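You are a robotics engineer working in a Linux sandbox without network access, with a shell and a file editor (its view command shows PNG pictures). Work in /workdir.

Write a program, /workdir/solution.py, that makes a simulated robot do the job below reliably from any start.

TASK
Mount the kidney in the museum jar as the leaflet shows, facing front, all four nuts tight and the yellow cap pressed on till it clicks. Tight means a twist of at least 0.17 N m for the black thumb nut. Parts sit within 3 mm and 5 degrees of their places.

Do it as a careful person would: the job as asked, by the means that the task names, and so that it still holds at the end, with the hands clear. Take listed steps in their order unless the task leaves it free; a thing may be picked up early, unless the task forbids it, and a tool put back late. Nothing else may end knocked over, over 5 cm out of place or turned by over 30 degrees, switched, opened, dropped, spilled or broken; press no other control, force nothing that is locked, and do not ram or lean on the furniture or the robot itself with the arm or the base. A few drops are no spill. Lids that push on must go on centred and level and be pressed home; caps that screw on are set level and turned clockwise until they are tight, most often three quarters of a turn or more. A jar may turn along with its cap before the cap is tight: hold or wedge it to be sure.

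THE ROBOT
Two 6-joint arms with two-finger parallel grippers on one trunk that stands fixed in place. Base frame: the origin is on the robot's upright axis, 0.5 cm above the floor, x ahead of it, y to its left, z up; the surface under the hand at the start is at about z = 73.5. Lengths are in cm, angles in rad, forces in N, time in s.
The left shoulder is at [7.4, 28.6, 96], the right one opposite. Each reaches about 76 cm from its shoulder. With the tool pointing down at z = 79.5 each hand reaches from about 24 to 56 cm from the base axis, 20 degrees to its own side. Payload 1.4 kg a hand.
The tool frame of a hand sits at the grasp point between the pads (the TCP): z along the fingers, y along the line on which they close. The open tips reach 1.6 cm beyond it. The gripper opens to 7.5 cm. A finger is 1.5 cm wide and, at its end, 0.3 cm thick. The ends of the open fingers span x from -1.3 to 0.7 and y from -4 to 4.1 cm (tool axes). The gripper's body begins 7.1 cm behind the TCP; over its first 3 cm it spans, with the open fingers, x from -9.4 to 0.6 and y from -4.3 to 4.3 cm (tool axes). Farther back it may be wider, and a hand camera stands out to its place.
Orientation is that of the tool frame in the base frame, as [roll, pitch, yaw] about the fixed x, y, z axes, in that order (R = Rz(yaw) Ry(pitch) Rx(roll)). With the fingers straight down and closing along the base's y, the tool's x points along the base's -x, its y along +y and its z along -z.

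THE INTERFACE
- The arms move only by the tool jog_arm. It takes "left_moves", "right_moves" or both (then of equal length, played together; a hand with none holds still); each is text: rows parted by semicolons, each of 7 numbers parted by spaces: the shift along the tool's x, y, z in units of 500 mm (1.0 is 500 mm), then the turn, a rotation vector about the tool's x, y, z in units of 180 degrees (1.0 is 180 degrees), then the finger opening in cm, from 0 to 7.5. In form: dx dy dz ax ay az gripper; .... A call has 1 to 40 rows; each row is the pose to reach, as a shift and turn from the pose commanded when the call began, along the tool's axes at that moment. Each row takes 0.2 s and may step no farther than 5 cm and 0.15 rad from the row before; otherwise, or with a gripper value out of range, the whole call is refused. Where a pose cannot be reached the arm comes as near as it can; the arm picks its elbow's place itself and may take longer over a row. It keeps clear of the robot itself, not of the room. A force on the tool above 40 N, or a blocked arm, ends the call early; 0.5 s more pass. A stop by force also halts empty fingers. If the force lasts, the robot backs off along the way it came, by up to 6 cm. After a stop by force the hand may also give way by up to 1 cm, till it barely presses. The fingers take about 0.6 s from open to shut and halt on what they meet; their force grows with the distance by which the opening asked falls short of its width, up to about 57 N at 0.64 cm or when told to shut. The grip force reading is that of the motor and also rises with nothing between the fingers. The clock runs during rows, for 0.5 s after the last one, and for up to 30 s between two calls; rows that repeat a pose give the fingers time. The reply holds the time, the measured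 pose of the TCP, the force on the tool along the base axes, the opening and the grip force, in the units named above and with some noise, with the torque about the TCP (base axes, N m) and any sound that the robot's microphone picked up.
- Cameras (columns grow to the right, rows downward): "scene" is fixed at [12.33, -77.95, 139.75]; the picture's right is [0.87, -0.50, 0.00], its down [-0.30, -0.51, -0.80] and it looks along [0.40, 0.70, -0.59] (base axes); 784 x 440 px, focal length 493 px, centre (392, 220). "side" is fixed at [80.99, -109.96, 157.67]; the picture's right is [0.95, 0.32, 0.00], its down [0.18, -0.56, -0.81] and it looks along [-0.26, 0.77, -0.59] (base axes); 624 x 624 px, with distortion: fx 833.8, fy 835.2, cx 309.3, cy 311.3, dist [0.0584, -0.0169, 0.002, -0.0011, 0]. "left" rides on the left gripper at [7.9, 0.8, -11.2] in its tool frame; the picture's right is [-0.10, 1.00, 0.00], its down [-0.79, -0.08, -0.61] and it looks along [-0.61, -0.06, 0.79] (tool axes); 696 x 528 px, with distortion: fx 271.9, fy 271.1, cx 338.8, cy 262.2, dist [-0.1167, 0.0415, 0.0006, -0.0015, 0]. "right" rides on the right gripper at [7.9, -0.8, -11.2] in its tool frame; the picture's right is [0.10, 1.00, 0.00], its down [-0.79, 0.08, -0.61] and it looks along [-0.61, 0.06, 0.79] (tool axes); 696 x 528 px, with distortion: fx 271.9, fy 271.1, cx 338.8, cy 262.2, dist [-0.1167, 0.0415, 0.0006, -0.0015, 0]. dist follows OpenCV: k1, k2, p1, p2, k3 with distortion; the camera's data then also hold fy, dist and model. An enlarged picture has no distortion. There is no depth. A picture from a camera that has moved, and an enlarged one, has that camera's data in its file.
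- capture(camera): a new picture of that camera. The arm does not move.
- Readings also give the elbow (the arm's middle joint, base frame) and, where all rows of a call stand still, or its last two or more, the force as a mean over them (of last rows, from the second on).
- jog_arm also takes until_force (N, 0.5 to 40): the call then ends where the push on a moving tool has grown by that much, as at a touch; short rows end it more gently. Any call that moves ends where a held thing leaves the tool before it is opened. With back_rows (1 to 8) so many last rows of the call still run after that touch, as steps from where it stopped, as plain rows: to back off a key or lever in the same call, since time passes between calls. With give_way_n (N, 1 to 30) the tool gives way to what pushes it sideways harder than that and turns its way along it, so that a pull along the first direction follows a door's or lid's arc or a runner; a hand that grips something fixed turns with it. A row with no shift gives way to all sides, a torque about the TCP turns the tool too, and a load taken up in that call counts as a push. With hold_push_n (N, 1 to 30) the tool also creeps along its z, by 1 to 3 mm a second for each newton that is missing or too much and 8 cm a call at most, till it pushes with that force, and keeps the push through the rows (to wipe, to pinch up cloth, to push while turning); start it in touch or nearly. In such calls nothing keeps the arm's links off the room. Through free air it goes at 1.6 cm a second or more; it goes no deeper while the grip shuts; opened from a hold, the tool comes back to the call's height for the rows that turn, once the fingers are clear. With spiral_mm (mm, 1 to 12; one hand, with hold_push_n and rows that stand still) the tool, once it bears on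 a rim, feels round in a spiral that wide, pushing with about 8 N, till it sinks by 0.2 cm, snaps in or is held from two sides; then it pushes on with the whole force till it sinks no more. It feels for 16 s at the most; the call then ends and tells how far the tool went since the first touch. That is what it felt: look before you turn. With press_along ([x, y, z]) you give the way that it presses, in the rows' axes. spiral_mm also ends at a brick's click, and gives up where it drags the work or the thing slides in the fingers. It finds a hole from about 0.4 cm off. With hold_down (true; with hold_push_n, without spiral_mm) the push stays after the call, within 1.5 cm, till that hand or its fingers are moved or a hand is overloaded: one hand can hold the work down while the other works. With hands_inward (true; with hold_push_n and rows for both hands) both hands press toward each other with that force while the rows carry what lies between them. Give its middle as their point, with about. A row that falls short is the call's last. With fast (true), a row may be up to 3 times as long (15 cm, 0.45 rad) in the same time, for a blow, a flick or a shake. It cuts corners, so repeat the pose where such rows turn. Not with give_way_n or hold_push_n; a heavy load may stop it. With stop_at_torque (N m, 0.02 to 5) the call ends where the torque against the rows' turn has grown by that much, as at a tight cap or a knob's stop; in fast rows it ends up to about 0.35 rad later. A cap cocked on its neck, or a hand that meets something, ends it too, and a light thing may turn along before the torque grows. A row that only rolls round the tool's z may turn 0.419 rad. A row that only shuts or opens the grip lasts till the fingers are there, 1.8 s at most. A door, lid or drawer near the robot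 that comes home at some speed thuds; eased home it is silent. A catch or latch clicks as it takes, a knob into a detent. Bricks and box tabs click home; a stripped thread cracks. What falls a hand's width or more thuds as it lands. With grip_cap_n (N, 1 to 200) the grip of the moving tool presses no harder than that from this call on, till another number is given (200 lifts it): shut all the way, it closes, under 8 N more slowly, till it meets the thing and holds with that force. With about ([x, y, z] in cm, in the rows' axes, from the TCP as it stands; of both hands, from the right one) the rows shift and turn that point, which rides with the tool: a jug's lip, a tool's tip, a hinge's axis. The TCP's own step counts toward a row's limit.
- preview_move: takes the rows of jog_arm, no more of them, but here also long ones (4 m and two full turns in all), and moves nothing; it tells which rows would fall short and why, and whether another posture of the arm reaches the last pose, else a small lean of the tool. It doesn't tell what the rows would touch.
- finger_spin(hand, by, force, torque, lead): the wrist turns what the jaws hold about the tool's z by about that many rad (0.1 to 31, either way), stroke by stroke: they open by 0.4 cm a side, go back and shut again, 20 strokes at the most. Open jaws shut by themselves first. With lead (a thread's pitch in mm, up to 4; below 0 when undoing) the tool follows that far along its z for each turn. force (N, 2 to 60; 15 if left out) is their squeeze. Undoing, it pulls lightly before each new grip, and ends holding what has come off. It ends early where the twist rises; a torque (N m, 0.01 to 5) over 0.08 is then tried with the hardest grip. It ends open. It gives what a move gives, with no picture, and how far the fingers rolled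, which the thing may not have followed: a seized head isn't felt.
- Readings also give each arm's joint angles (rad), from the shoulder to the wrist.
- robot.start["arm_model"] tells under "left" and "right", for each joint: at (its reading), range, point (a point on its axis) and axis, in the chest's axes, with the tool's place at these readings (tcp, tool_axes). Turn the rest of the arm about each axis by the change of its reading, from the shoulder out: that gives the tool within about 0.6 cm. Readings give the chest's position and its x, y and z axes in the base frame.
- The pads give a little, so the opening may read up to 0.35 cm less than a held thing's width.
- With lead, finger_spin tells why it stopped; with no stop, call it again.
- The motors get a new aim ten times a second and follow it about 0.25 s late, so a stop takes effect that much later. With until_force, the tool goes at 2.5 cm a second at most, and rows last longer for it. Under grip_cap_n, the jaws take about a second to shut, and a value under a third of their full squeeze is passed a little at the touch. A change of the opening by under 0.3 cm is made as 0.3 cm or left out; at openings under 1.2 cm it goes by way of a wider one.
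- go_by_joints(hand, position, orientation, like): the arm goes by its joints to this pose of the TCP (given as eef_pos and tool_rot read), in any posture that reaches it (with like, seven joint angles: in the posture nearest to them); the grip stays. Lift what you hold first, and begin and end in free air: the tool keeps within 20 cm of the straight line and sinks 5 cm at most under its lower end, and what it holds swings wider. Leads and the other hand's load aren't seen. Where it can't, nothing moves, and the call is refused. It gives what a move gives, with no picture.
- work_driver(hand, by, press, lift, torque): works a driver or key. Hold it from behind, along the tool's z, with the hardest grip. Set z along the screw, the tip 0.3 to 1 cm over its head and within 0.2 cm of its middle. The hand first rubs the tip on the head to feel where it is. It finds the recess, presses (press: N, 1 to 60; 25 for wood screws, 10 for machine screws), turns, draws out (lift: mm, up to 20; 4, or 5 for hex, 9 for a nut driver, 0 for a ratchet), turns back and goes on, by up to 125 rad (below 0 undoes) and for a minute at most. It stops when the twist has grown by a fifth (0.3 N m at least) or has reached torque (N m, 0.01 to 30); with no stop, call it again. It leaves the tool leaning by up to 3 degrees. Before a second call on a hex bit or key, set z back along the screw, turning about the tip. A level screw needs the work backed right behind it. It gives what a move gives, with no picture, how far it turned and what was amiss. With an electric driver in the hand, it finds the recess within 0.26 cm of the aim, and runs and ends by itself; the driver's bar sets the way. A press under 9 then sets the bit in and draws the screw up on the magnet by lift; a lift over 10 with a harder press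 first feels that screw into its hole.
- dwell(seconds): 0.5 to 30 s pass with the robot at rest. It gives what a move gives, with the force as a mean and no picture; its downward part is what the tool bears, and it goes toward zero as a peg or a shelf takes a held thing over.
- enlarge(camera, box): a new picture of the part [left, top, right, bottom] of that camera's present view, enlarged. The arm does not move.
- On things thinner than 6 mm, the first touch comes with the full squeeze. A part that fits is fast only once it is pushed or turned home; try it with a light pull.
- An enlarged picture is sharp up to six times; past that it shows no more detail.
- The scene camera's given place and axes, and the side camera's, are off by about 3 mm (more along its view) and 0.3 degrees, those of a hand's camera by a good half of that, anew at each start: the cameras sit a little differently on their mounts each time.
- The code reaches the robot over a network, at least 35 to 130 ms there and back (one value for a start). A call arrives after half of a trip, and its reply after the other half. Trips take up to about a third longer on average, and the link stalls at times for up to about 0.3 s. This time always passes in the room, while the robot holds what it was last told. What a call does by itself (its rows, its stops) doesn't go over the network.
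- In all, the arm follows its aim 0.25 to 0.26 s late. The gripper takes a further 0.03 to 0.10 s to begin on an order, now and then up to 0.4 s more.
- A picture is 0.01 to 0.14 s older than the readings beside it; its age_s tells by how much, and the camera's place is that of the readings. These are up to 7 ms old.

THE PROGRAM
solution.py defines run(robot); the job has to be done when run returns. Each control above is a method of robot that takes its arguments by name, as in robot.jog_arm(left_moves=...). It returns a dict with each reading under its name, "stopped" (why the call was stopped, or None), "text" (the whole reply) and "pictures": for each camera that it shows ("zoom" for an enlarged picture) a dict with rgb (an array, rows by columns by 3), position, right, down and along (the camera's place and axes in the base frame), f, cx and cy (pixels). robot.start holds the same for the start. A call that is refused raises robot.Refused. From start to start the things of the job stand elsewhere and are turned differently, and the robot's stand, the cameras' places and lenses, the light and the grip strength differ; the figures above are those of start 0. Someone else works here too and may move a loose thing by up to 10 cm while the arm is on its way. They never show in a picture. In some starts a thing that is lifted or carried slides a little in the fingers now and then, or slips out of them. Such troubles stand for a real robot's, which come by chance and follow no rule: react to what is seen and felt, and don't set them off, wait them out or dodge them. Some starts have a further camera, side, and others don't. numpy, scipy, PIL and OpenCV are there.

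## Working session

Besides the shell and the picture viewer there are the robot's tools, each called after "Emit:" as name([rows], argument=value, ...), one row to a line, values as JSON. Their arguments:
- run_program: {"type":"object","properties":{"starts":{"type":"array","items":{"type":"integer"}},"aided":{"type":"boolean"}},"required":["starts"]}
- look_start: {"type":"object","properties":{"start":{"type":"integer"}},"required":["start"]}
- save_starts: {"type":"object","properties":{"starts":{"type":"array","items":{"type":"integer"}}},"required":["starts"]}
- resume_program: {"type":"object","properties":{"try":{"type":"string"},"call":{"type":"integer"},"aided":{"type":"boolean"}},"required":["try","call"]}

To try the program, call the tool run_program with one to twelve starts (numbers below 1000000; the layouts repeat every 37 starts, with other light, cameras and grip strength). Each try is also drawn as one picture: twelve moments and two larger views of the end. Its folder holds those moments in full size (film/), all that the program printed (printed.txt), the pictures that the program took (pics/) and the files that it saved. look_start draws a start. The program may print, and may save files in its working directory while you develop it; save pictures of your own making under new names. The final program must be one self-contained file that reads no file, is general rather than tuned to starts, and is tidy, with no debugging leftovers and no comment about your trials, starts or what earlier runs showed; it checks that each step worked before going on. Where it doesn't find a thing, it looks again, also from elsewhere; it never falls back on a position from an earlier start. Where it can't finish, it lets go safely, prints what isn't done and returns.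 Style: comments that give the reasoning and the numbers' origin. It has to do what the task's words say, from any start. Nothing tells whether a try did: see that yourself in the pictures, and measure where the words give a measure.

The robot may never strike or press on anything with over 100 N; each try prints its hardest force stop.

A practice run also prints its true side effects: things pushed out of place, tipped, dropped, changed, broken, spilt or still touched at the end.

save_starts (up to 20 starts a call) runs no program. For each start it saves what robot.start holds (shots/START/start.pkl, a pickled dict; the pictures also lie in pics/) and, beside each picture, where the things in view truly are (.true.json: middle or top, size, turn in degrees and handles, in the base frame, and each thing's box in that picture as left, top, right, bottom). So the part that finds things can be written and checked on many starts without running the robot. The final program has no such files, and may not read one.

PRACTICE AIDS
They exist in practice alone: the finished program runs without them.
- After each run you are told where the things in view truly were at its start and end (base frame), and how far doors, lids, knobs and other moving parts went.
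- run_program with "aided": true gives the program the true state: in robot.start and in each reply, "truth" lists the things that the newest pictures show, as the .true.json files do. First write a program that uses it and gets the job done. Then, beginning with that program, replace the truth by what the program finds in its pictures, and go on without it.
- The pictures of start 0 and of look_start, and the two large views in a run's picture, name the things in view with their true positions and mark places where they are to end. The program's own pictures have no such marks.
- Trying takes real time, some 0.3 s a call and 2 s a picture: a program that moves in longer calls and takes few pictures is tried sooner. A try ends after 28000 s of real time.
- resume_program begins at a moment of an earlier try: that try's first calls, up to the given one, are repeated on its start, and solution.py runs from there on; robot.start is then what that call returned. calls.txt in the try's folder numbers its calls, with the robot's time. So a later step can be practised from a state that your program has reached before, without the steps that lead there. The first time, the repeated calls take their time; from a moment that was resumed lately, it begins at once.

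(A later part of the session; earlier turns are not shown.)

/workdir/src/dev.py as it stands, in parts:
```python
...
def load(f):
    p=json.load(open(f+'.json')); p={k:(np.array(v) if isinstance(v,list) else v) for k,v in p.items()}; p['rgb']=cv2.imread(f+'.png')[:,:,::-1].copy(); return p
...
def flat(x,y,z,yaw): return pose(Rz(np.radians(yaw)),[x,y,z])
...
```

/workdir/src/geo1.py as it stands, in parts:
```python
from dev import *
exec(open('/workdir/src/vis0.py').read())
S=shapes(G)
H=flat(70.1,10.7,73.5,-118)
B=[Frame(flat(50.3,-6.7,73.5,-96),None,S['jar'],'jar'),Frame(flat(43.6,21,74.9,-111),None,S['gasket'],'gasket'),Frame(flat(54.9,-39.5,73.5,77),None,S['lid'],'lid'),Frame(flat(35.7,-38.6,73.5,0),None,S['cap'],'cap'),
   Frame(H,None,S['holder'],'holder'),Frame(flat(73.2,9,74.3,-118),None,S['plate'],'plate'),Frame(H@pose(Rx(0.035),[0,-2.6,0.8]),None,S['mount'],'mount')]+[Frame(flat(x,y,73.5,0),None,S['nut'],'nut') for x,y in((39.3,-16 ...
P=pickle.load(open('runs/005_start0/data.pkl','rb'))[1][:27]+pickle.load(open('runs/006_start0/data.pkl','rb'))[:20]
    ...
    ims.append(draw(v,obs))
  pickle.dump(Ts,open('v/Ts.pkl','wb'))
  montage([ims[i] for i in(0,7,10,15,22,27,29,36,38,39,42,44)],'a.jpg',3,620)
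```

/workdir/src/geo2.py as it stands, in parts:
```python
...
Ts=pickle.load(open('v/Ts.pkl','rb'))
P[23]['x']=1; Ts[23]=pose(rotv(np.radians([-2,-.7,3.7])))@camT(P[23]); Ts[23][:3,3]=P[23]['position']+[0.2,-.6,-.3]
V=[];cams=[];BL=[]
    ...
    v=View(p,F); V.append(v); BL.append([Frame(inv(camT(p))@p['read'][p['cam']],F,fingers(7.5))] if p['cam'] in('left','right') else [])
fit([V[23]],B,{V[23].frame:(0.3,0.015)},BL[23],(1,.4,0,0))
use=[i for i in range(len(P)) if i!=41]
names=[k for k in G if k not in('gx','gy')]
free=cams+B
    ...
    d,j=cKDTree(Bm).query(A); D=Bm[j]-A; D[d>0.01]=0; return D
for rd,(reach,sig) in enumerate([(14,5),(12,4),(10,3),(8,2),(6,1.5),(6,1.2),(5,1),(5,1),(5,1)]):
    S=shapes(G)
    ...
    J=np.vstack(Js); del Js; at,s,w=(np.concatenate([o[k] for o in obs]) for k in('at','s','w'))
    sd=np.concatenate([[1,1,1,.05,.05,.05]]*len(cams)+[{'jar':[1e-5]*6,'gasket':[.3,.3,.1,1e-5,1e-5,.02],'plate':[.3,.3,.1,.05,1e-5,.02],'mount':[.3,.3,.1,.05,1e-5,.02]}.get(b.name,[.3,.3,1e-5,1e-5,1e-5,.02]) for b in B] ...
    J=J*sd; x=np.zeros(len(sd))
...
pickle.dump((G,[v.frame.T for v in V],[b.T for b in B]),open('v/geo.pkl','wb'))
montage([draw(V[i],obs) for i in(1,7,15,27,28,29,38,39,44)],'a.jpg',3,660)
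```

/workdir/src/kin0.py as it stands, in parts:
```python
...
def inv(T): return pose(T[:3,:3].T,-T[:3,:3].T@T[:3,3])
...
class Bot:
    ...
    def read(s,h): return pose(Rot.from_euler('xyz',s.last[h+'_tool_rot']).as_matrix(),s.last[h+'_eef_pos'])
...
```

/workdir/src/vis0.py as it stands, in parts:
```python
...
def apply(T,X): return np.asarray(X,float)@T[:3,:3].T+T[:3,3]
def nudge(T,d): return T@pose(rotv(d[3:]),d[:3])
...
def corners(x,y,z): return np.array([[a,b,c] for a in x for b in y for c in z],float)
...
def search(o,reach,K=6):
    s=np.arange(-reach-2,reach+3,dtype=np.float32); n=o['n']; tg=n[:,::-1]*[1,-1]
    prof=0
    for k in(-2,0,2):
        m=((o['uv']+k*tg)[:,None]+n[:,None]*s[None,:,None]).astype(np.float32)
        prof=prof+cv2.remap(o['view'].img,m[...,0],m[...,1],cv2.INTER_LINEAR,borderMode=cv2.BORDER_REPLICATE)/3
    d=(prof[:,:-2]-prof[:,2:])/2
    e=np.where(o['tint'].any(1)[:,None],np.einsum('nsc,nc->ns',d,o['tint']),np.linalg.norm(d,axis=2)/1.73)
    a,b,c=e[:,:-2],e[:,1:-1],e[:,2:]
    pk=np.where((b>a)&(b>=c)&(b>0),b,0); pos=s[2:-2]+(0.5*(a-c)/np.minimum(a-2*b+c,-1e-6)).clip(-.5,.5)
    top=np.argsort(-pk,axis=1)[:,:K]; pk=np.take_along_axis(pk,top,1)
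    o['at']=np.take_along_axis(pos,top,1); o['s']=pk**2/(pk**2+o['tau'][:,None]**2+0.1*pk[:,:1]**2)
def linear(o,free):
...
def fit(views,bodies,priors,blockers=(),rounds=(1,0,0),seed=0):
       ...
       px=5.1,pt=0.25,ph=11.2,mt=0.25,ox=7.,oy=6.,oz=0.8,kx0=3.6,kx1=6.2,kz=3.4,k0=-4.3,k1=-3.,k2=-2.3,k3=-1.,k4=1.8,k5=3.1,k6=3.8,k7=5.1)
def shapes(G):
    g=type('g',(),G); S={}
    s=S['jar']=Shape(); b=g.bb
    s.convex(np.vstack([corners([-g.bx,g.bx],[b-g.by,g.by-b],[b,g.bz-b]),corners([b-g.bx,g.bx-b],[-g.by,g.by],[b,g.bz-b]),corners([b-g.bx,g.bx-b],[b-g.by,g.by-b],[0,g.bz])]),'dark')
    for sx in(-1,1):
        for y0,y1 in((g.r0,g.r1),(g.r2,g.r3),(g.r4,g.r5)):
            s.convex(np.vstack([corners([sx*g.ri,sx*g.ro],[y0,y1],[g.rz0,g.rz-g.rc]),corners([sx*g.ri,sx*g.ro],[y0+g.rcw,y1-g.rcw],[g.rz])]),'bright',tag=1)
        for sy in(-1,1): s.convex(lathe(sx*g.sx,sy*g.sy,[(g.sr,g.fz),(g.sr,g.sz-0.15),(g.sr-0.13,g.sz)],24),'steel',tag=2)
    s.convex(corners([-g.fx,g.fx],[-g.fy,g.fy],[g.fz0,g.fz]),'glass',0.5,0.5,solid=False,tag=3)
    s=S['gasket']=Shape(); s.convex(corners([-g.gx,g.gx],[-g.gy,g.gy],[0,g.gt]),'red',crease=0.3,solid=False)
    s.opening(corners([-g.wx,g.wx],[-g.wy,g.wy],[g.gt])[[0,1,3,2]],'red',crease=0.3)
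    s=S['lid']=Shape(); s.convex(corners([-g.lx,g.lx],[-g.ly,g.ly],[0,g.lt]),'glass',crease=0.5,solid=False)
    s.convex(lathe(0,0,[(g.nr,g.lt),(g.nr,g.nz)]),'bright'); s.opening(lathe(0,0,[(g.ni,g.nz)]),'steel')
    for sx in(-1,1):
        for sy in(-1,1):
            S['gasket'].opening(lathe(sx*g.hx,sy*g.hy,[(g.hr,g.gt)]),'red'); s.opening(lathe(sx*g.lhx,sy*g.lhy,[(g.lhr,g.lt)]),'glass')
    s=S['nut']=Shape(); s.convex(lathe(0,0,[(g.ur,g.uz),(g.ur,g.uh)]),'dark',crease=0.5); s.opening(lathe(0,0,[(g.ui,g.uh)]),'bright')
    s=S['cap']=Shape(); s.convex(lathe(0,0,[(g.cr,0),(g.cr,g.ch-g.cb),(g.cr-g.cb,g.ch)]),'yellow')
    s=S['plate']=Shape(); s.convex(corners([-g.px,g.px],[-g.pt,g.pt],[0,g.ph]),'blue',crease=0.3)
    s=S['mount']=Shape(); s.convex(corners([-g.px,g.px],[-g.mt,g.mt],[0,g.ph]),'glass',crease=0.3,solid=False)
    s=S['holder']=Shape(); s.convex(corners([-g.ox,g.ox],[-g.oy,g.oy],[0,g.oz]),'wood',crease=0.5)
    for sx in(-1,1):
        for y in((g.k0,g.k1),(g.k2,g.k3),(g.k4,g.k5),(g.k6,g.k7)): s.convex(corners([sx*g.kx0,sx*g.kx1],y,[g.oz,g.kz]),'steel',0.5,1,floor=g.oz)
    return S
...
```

View /workdir/v/a.jpg

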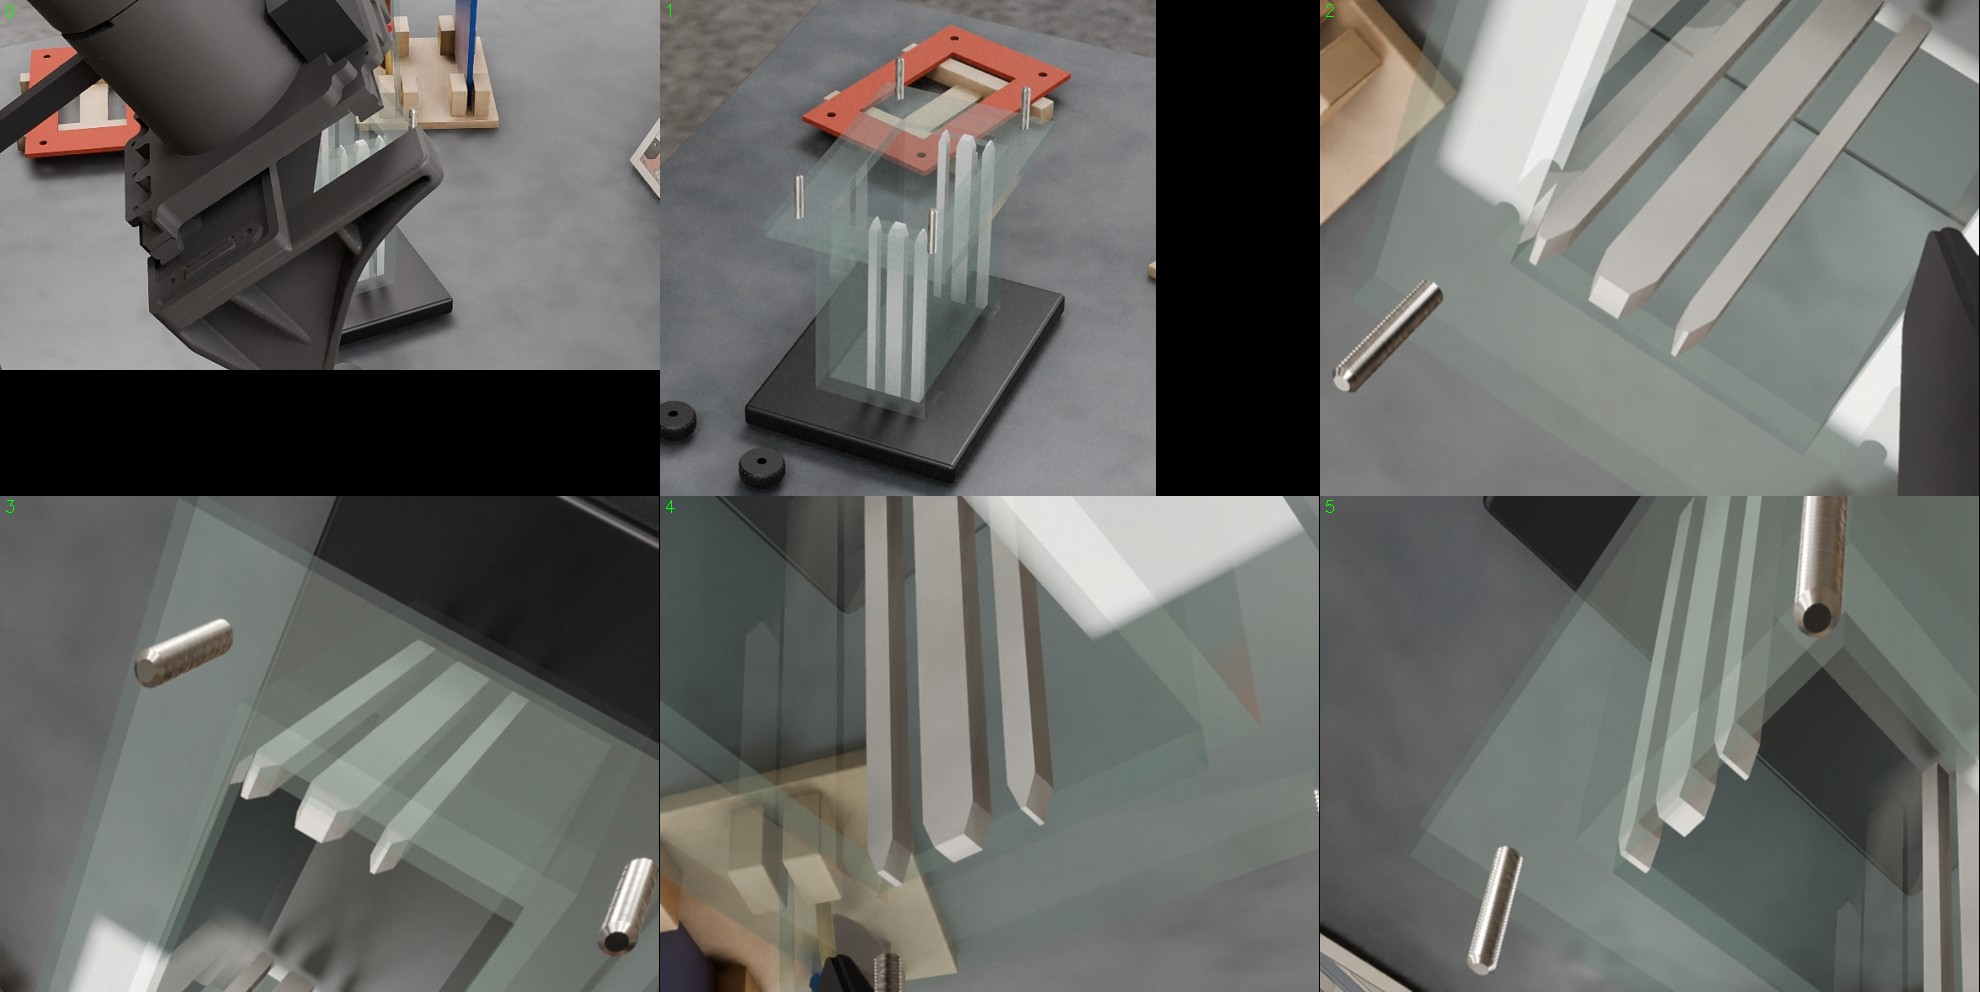

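```bash
cd /workdir && python3 - <<'E'
s=open('src/vis0.py').read()
s=s.replace("corners([b-g.bx,g.bx-b],[b-g.by,g.by-b],[0,g.bz])]),'dark')","corners([b-g.bx,g.bx-b],[b-g.by,g.by-b],[0,g.bz])]),'dark',floor=b)")
s=s.replace("'bright',tag=1)","'bright',crease=0.3,tag=1)")
s=s.replace("def shapes(G):","G.update(bz=1.6,ri=4.8,ro=5.2,r0=-0.3,r1=0.19,r2=0.84,r3=1.82,r4=2.47,r5=3.0,rz0=1.6,sr=0.3,fz=13.9,rcw=0.18,k0=-4.,k1=-2.73,k2=-2.07,k3=-.84,k4=2.,k5=3.26,k6=3.93,k7=5.15,kx1=6.4,ur=1.22)\ndef shapes(G):")
s=s.replace("[0,g.oz]),'wood',crease=0.5)","[0,g.oz]),'wood',crease=0.5,floor=0)")
open('src/vis0.py','w').write(s)
s=open('src/geo1.py').read()
s=s.replace("[0,-2.6,0.8]","[0,-2.35,0.8]").replace("flat(70.1,10.7","flat(70.03,10.7")
open('src/geo1.py','w').write(s)
s=open('src/geo2.py').read()
s=s.replace("if k not in('gx','gy')","if k not in('gx','gy','bx','by','fx','fy','lx','ly','nz','ox','oy','px','ph','uh','ch','sr','bb','cb','gt')")
s=s.replace("[(14,5),(12,4),(10,3),(8,2),(6,1.5),(6,1.2),(5,1),(5,1),(5,1)]","[(12,3),(10,2.5),(10,2),(8,2),(8,2),(8,1.5),(6,1.5),(6,1.2),(5,1),(5,1),(5,1),(5,1)]").replace("[[0.1]*len(names)","[[0.03]*len(names)")
s=s.replace("(1,7,15,27,28,29,38,39,44)","(6,31,32,34,35,39)")
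open('src/geo2.py','w').write(s)
E
cd /workdir && python3 src/geo1.py | awk '{printf "%s:%s ",$1,$3}'; echo; time python3 src/geo2.py
```

```text
0:0.31 1:0.42 2:0.30 3:0.67 4:0.38 5:0.77 6:0.45 7:0.61 8:0.66 9:0.59 10:0.61 11:0.61 12:0.58 13:0.60 14:0.59 15:0.58 16:0.63 17:0.63 18:0.54 19:0.53 20:0.61 21:0.60 22:0.57 23:0.16 24:0.62 25:0.63 26:0.64 27:0.50 28:0.45 29:0.51 30:0.52 31:0.47 32:0.49 33:0.50 34:0.45 35:0.59 36:0.58 37:0.60 38:0.49 39:0.70 40:0.70 41:0.77 42:0.57 43:0.71 44:0.64 45:0.65 46:0.60 
0 0.6659561919759719 1.226017820258085 [-0.23  0.12 -0.03  4.25  3.75]
1 0.6627027919885555 1.0516968242809737 [-0.16  0.1   0.24  5.36  4.29]
2 0.6499395850606925 0.9130760445980455 [-0.17  0.09 -0.12  6.43  4.15]
3 0.6506359554365096 0.9113717605054298 [-0.16  0.08  0.01  6.42  3.82]
4 0.651208157972458 0.9022913438457416 [-0.17  0.09 -0.03  6.44  3.71]
5 0.6261272030097039 0.777122271858338 [-0.14  0.01  0.03  7.15  3.25]
6 0.6249375690098026 0.7787293815392126 [-0.16  0.02  0.03  7.2   2.57]
7 0.6034118769378123 0.6955657418600242 [-0.15 -0.06  0.24  6.49  2.03]
8 0.5825989570500268 0.6243768441487978 [-0.13 -0.13  0.82  6.63  1.81]
9 0.5828170398272733 0.6183615058109936 [-0.13 -0.1   1.94  5.86  1.87]
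10 0.5855060387267442 0.61600150506083 [-0.12 -0.1   2.33  5.62  1.86]
11 0.5865217293268352 0.6156137456474599 [-0.13 -0.09  2.15  5.39  2.04]
{'bx': 9.0, 'by': 6.5, 'bz': 1.537, 'bb': 0.12, 'fx': 8.2, 'fy': 5.3, 'fz': 13.991, 'fz0': 13.171, 'sx': 6.748, 'sy': 3.871, 'sr': 0.3, 'sz': 16.655, 'ri': 5.012, 'ro': 5.019, 'rz0': 1.58, 'rz': 13.609, 'rc': 0.741, 'rcw': 0.223, 'r0': -0.25, 'r1': 0.255, 'r2': 0.908, 'r3': 1.913, 'r4': 2.563, 'r5': 3.122, 'gx': 8.2, 'gy': 5.3, 'gt': 0.4, 'wx': 5.18, 'wy': 2.808, 'hx': 6.796, 'hy': 3.912, 'hr': 0.291, 'lx': 8.2, 'ly': 5.3, 'lt': 0.816, 'lhx': 6.804, 'lhy': 3.905, 'lhr': 0.32, 'nr': 1.011, 'ni': 0.576, 'nz': 2.8, 'ur': 1.217, 'uh': 1.4, 'uz': 0.428, 'ui': 0.261, 'cr': 1.356, 'ch': 1.6, 'cb': 0.1, 'px': 5.1, 'pt': 0.223, 'ph': 11.2, 'mt': 0.236, 'ox': 7.0, 'oy': 6.0, 'oz': 0.725, 'kx0': 3.639, 'kx1': 6.392, 'kz': 3.34, 'k0': -4.009, 'k1': -2.731, 'k2': -2.057, 'k3': -0.818, 'k4': 2.017, 'k5': 3.3, 'k6': 3.956, 'k7': 5.186}
jar [50.3 -6.7 73.5] [  0.   0. -96.] 
gasket [43.87 21.12 74.86] [  -0.      0.   -111.73] 
lid [ 54.71 -39.61  73.5 ] [ 0.   -0.   76.61] 
cap [ 35.45 -38.56  73.5 ] [ 0.    0.   -0.05] 
holder [70.26 10.61 73.5 ] [  -0.      0.   -117.98] 
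plate [73.45  8.92 74.28] [   0.04    0.   -117.85] [-0.    3.61  0.78  0.    0.    0.  ]
mount [68.38 11.59 74.27] [   3.16    0.01 -118.25] [ 0.02 -2.12  0.77  0.06 -0.   -0.  ]
nut [ 39.26 -16.63  73.5 ] [-0.    0.   -0.32] 
nut [ 34.94 -21.37  73.5 ] [-0.    0.    0.65] 
nut [ 45.46 -18.93  73.5 ] [-0.    0.   -0.52] 
nut [ 44.41 -24.39  73.5 ] [-0.    0.    0.46] 
real	0m32.391s
user	0m40.548s
sys	0m1.151s
```

View /workdir/v/a.jpg

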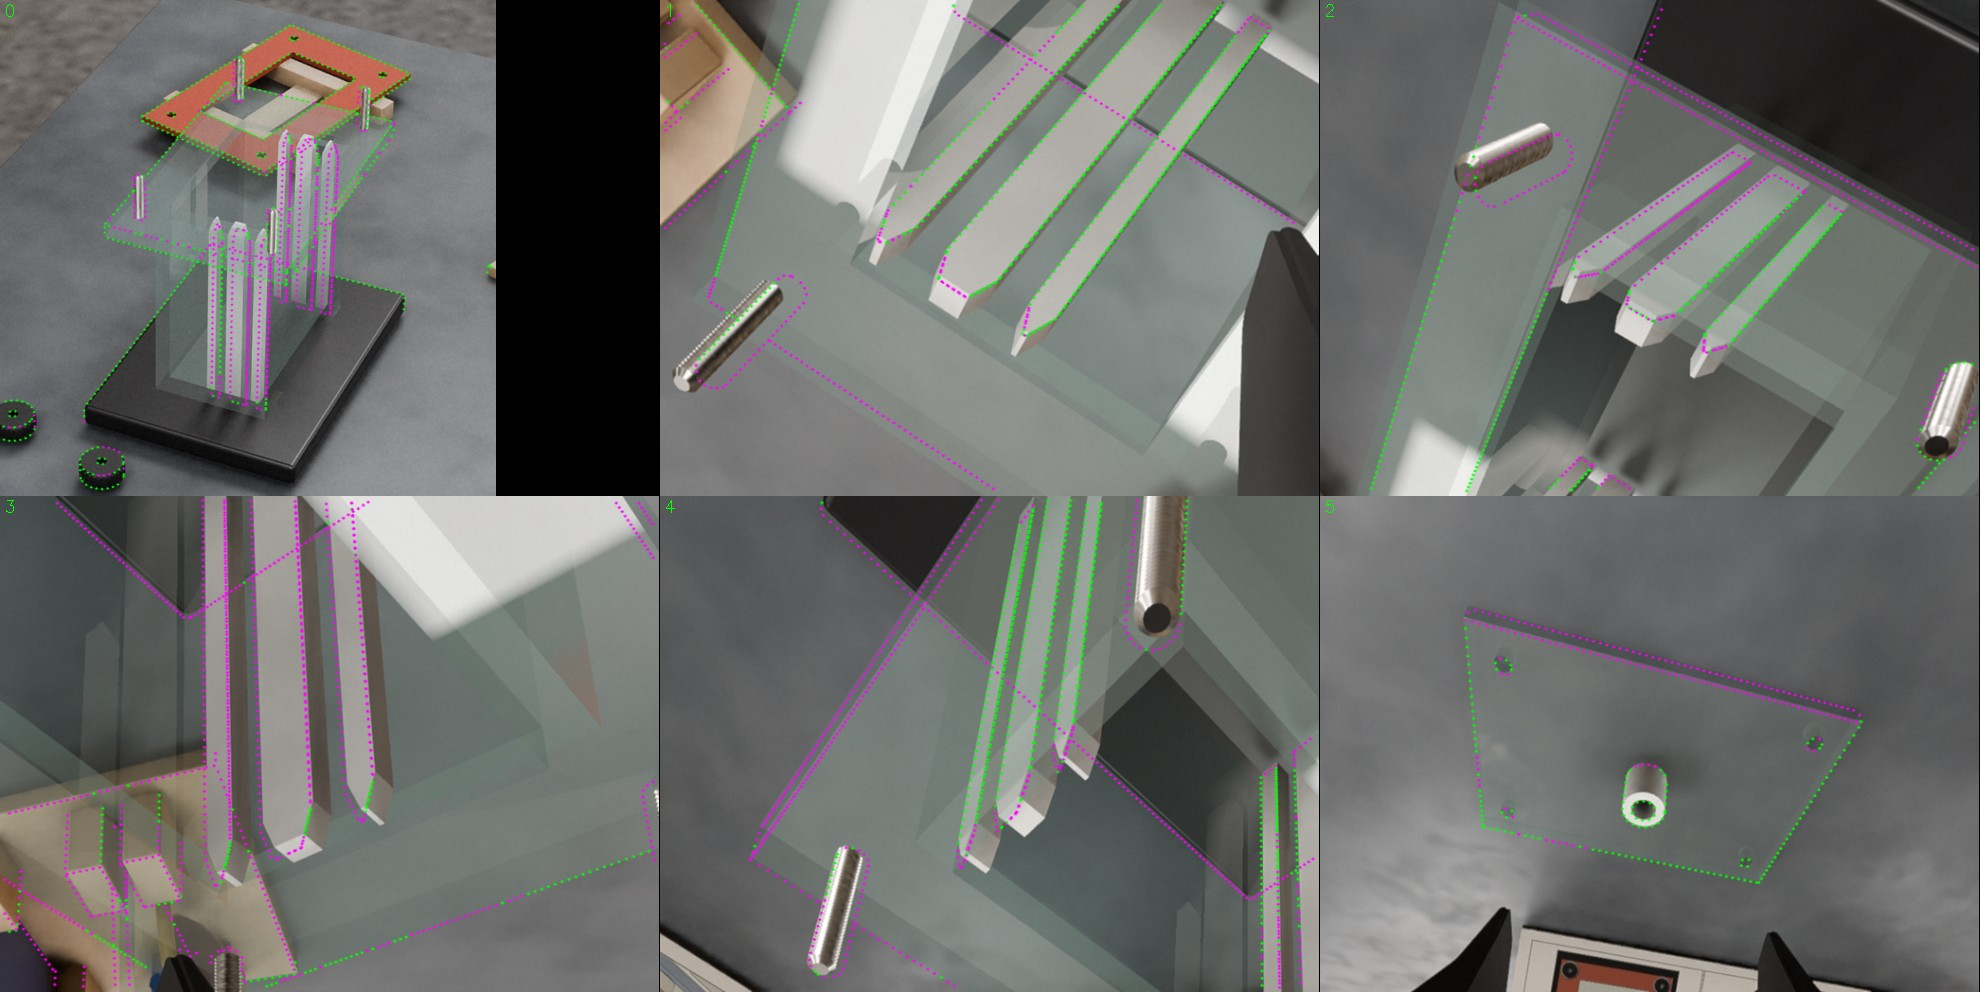

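```bash
cd /workdir && cat > /tmp/t.py <<'E'
import sys; sys.path.insert(0,'src')
from geo1 import *
from scipy.optimize import least_squares
Ts=pickle.load(open('v/Ts.pkl','rb'))
g0=dict(fz=13.9,fz0=13.1,ri=4.8,ro=5.2,rz=13.8,ya=-.1,yb=1.,yc=1.6,yd=2.7,wy=2.8,r0=-.3,r1=.2,r2=.8,r3=1.8,r4=2.4,r5=2.9,rz0=1.6)
O={(6,660,0,6):[('6.8,-3.9,16.7',799,177),('6.8,3.9,16.7',933,210),('-6.8,-3.9,16.7',900,58),('-6.8,3.9,16.7',1026,88),('6.8,-3.9,fz',799,216),('6.8,3.9,fz',931,251),('-6.8,-3.9,fz',899,96),('-6.8,3.9,fz',1024,127),('5,ya,rz',876,218),('5,yd,rz',922,230),('-5,ya,rz',946,131),('-5,yd,rz',990,142),('ro,r0,rz0',867,388),('ro,r5,rz0',920,403)],
(31,1320,0,30):[('-6.8,3.9,16.7',1342,383),('-6.8,3.9,fz',1433,290),('-8.2,5.3,fz',1353,298),('-ro,yd,rz',1534,262),('-ri,yd,rz',1544,238),('-ro,yc,rz',1590,298),('-ro,yb,rz',1619,318),('-ri,yc,rz',1598,272),('-ri,yb,rz',1626,291),('-ro,ya,rz',1675,354),('-ri,ya,rz',1681,327),('-ro,wy,fz',1511,261),('-ro,-wy,fz',1803,453)],
(32,0,496,30):[('6.8,3.9,16.7',147,671),('6.8,3.9,fz',223,631),('6.8,-3.9,16.7',617,941),('ri,yd,rz',247,797),('ro,yd,rz',256,766),('ri,yc,rz',295,826),('ri,yb,rz',323,843),('ro,yc,rz',303,795),('ro,yb,rz',331,812),('ri,ya,rz',375,872),('ro,ya,rz',381,841),('ro,r5,rz0',420,641),('ro,r4,rz0',437,651),('ro,r3,rz0',459,661),('ro,r2,rz0',493,680),('ro,r1,rz0',514,692),('ro,r0,rz0',529,702)],
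(34,660,496,33):[('-ri,yc,rz',938,850),('-ro,yc,rz',953,863),('-ro,yb,rz',982,848),('-ri,yb,rz',968,834),('-ri,yd,rz',882,872),('-ro,yd,rz',898,886),('-ri,ya,rz',1024,806),('-ro,ya,rz',1041,824)],
(35,1320,496,33):[('6.8,3.9,16.7',1481,969),('6.8,3.9,fz',1510,855),('6.8,-3.9,16.7',1816,617),('8.2,5.3,fz',1410,858),('8.2,5.3,fz0',1420,828),('ro,yc,rz',1670,825),('ri,yc,rz',1684,838),('ri,yb,rz',1706,815),('ro,yb,rz',1690,802),('ro,yd,rz',1626,853),('ri,yd,rz',1646,871),('ro,ya,rz',1726,757),('ri,ya,rz',1748,778),('ro,wy,fz',1614,872)]}
C=[6,30,33]
def res(x):
    g=dict(zip(g0,x[18:])); r=[]
    for (i,ox,oy,c),l in O.items():
        p=P[i]; s=min(660/p['rgb'].shape[1],496/p['rgb'].shape[0]); k=C.index(c); T=inv(nudge(Ts[c],x[6*k:6*k+6]))@B[0].T
        for e,u,v in l:
            X=apply(T,eval(e,{},g)); r+=list((X[:2]/X[2]*p['f']+[p['cx'],p['cy']])*s-[u-ox+.5,v-oy+.5])
    return np.array(r)
R=least_squares(res,np.r_[np.zeros(18),list(g0.values())],loss='soft_l1')
print({k:round(float(v),2) for k,v in zip(g0,R.x[18:])}); print(np.abs(R.fun).round(0).astype(int))
for k,c in enumerate(C):
    for i in ([6] if c==6 else range(c,c+3+(c==33))): Ts[i]=nudge(pickle.load(open('v/Ts.pkl','rb'))[c],R.x[6*k:6*k+6])
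pickle.dump(Ts,open('v/Ts2.pkl','wb'))
E
python3 /tmp/t.py
```

```text
{'fz': 13.97, 'fz0': 13.24, 'ri': 4.6, 'ro': 5.16, 'rz': 13.7, 'ya': -0.2, 'yb': 0.86, 'yc': 1.46, 'yd': 2.53, 'wy': 2.8, 'r0': -0.44, 'r1': 0.03, 'r2': 0.65, 'r3': 1.65, 'r4': 2.28, 'r5': 2.81, 'rz0': 2.01}
[0 3 0 1 0 1 0 1 0 0 1 0 0 1 0 1 1 2 1 2 0 0 0 0 1 0 0 0 0 1 0 0 2 0 0 1 1 0 2 1 0 1 1 2 4 4 1 1 5 4 1 0 1 0 0 2 1 5 0 1 2 0 1 1 1 0 1 1 5 2 6 2 3 1 7 3 0 0 0 1 0 1 0 1 0 0 1 1 3 2 1 0 1 1 2 0 0 0 2 1 0 2 1 0 0 0 1 1 1
 0 1 3 0 0 9 6 0 0 0 3 8 4 1 1 3 0 3 0 1 1 1 1]
```

```bash
cd /workdir && python3 - <<'E'
s=open('src/vis0.py').read()
s=s.replace("def shapes(G):","G.update(ri=4.6,ro=5.17,r0=-0.45,r1=0.03,r2=0.66,r3=1.66,r4=2.29,r5=2.8,rz0=2.,fz=14.,fz0=13.2,rz=13.7,rcw=0.2,rc=0.5,sr=0.27,lt=0.8,hr=.3,lhr=.32,wx=5.18,ni=.58,uz=.4,pt=.22,mt=.22)\ndef shapes(G):")
open('src/vis0.py','w').write(s)
s=open('src/geo2.py').read()
s=s.replace("'bb','cb','gt')","'bb','cb','gt','sx','sy')")
s=s.replace("use=[i for i in range(len(P)) if i!=41]","use=[i for i in range(len(P)) if i not in(0,1,2,4,41)]")
open('src/geo2.py','w').write(s)
E
cd /workdir && python3 src/geo1.py | awk '{printf "%s:%s ",$1,$3}'; echo; python3 src/geo2.py | tail -13
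```

```text
0:0.33 1:0.42 2:0.32 3:0.71 4:0.45 5:0.77 6:0.63 7:0.63 8:0.73 9:0.66 10:0.64 11:0.64 12:0.61 13:0.63 14:0.64 15:0.63 16:0.66 17:0.66 18:0.55 19:0.55 20:0.63 21:0.62 22:0.61 23:0.17 24:0.66 25:0.65 26:0.66 27:0.60 28:0.50 29:0.56 30:0.63 31:0.50 32:0.60 33:0.60 34:0.48 35:0.64 36:0.61 37:0.61 38:0.52 39:0.74 40:0.72 41:0.77 42:0.63 43:0.75 44:0.63 45:0.65 46:0.60 
11 0.6011354691646902 0.6008689934536783 [ 0.03  0.4   0.99 -0.96  0.24]
{'bx': 9.0, 'by': 6.5, 'bz': 1.513, 'bb': 0.12, 'fx': 8.2, 'fy': 5.3, 'fz': 14.028, 'fz0': 13.213, 'sx': 6.8, 'sy': 3.9, 'sr': 0.27, 'sz': 16.714, 'ri': 4.583, 'ro': 5.209, 'rz0': 2.209, 'rz': 13.719, 'rc': 0.609, 'rcw': 0.182, 'r0': -0.402, 'r1': 0.036, 'r2': 0.756, 'r3': 1.636, 'r4': 2.419, 'r5': 2.804, 'gx': 8.2, 'gy': 5.3, 'gt': 0.4, 'wx': 5.176, 'wy': 2.804, 'hx': 6.799, 'hy': 3.911, 'hr': 0.291, 'lx': 8.2, 'ly': 5.3, 'lt': 0.809, 'lhx': 6.799, 'lhy': 3.9, 'lhr': 0.32, 'nr': 1.009, 'ni': 0.574, 'nz': 2.8, 'ur': 1.234, 'uh': 1.4, 'uz': 0.47, 'ui': 0.261, 'cr': 1.354, 'ch': 1.6, 'cb': 0.1, 'px': 5.1, 'pt': 0.209, 'ph': 11.2, 'mt': 0.239, 'ox': 7.0, 'oy': 6.0, 'oz': 0.752, 'kx0': 3.632, 'kx1': 6.377, 'kz': 3.364, 'k0': -4.008, 'k1': -2.729, 'k2': -2.058, 'k3': -0.828, 'k4': 2.009, 'k5': 3.285, 'k6': 3.941, 'k7': 5.18}
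jar [50.3 -6.7 73.5] [  0.   0. -96.] 
gasket [43.72 21.02 74.9 ] [  -0.     0.  -111.4] 
lid [ 54.87 -39.54  73.5 ] [ 0.   -0.   76.92] 
cap [ 35.63 -38.59  73.5 ] [ 0.  0. -0.] 
holder [70.13 10.66 73.5 ] [  -0.      0.   -117.66] 
plate [73.32  8.99 74.3 ] [   0.04    0.   -117.63] [-0.01  3.6   0.8   0.    0.    0.  ]
mount [67.99 11.78 74.27] [   1.47   -0.01 -117.6 ] [ 0.   -2.42  0.77  0.03 -0.    0.  ]
nut [ 39.34 -16.7   73.5 ] [-0.    0.   -0.01] 
nut [ 35.06 -21.46  73.5 ] [0.   0.   1.13] 
nut [ 45.54 -18.94  73.5 ] [-0.    0.   -0.49] 
nut [ 44.5 -24.4  73.5] [-0.    0.   -0.07] 
```

View /workdir/v/a.jpg

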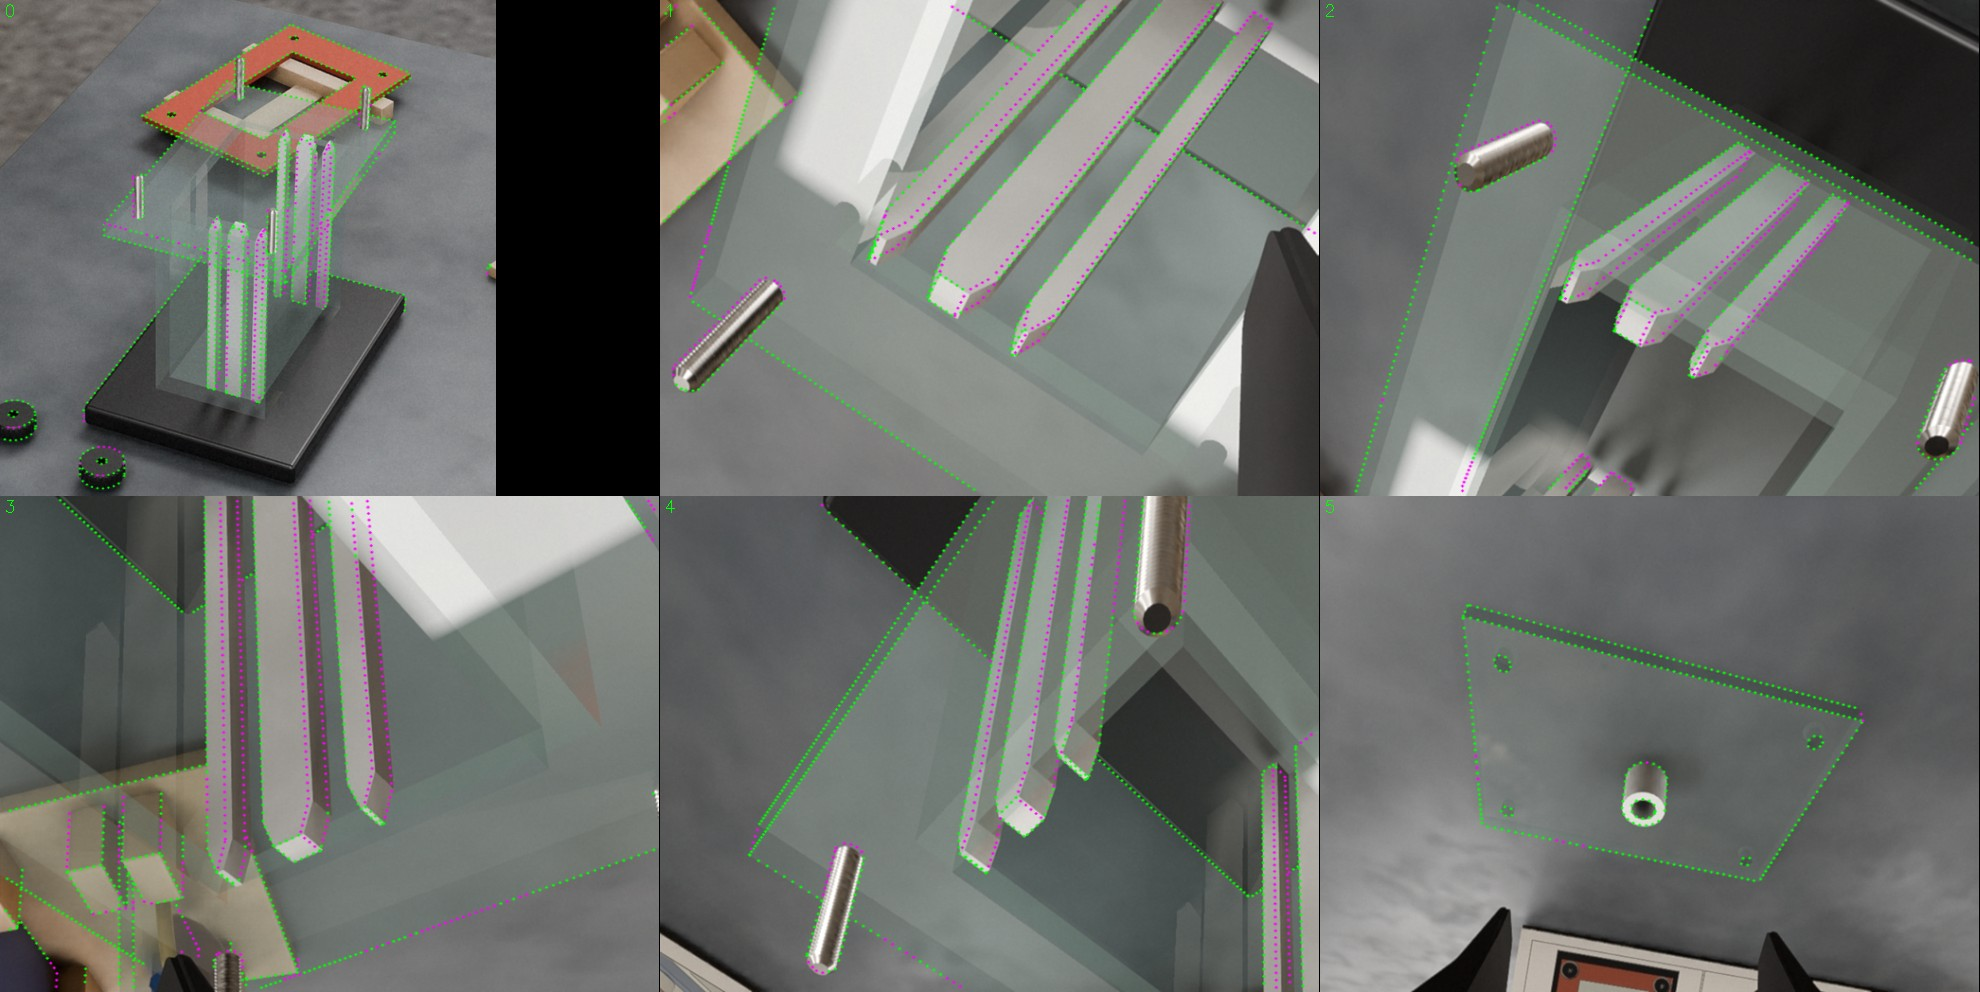

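```bash
cd /workdir && python3 - <<'E'
s=open('src/vis0.py').read()
s=s.replace("'bright',crease=0.3,tag=1)","'rib',crease=0.5,tag=1)").replace("LOOKS={","LOOKS={'rib':([0,0,0],2.5),")
s=s.replace("def shapes(G):","G.update(ri=4.66,sr=0.25)\ndef shapes(G):").replace("+0.1*pk[:,:1]**2","+0.02*pk[:,:1]**2")
open('src/vis0.py','w').write(s)
s=open('src/geo2.py').read()
s=s.replace("Ts=pickle.load(open('v/Ts.pkl','rb'))","_,Ts,Bs=pickle.load(open('v/geoA.pkl','rb'))\nfor b,T in zip(B,Bs): b.T=T").replace("P[23]['x']=1;","#").replace("fit([V[23]]","#fit([V[23]]")
open('src/geo2.py','w').write(s)
E
cd /workdir && cp v/geo.pkl v/geoA.pkl; python3 src/geo2.py | tail -13
```

```text
11 0.6788504152029222 0.46910309110331433 [ 0.01  0.3   0.71 -0.57  0.36]
{'bx': 9.0, 'by': 6.5, 'bz': 1.517, 'bb': 0.12, 'fx': 8.2, 'fy': 5.3, 'fz': 14.027, 'fz0': 13.208, 'sx': 6.8, 'sy': 3.9, 'sr': 0.25, 'sz': 16.761, 'ri': 4.597, 'ro': 5.203, 'rz0': 2.196, 'rz': 13.722, 'rc': 0.618, 'rcw': 0.196, 'r0': -0.45, 'r1': 0.04, 'r2': 0.671, 'r3': 1.641, 'r4': 2.272, 'r5': 2.81, 'gx': 8.2, 'gy': 5.3, 'gt': 0.4, 'wx': 5.176, 'wy': 2.805, 'hx': 6.798, 'hy': 3.912, 'hr': 0.291, 'lx': 8.2, 'ly': 5.3, 'lt': 0.811, 'lhx': 6.8, 'lhy': 3.9, 'lhr': 0.321, 'nr': 1.01, 'ni': 0.574, 'nz': 2.8, 'ur': 1.234, 'uh': 1.4, 'uz': 0.468, 'ui': 0.261, 'cr': 1.354, 'ch': 1.6, 'cb': 0.1, 'px': 5.1, 'pt': 0.209, 'ph': 11.2, 'mt': 0.239, 'ox': 7.0, 'oy': 6.0, 'oz': 0.76, 'kx0': 3.632, 'kx1': 6.377, 'kz': 3.372, 'k0': -4.01, 'k1': -2.733, 'k2': -2.062, 'k3': -0.832, 'k4': 2.005, 'k5': 3.281, 'k6': 3.937, 'k7': 5.174}
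jar [50.3 -6.7 73.5] [ -0.   0. -96.] 
gasket [43.72 21.02 74.91] [  -0.      0.   -111.38] 
lid [ 54.86 -39.56  73.5 ] [ 0.   -0.   76.91] 
cap [ 35.62 -38.61  73.5 ] [0.   0.   0.02] 
holder [70.14 10.65 73.5 ] [  -0.      0.   -117.66] 
plate [73.32  8.99 74.31] [   0.06    0.   -117.65] [-0.01  3.6   0.81  0.    0.    0.  ]
mount [67.99 11.77 74.27] [   1.5    -0.01 -117.6 ] [ 0.   -2.42  0.77  0.03 -0.    0.  ]
nut [ 39.34 -16.7   73.5 ] [-0.    0.   -0.22] 
nut [ 35.05 -21.45  73.5 ] [0.   0.   1.64] 
nut [ 45.54 -18.94  73.5 ] [-0.    0.   -0.81] 
nut [ 44.5  -24.41  73.5 ] [-0.    0.   -0.12] 
```

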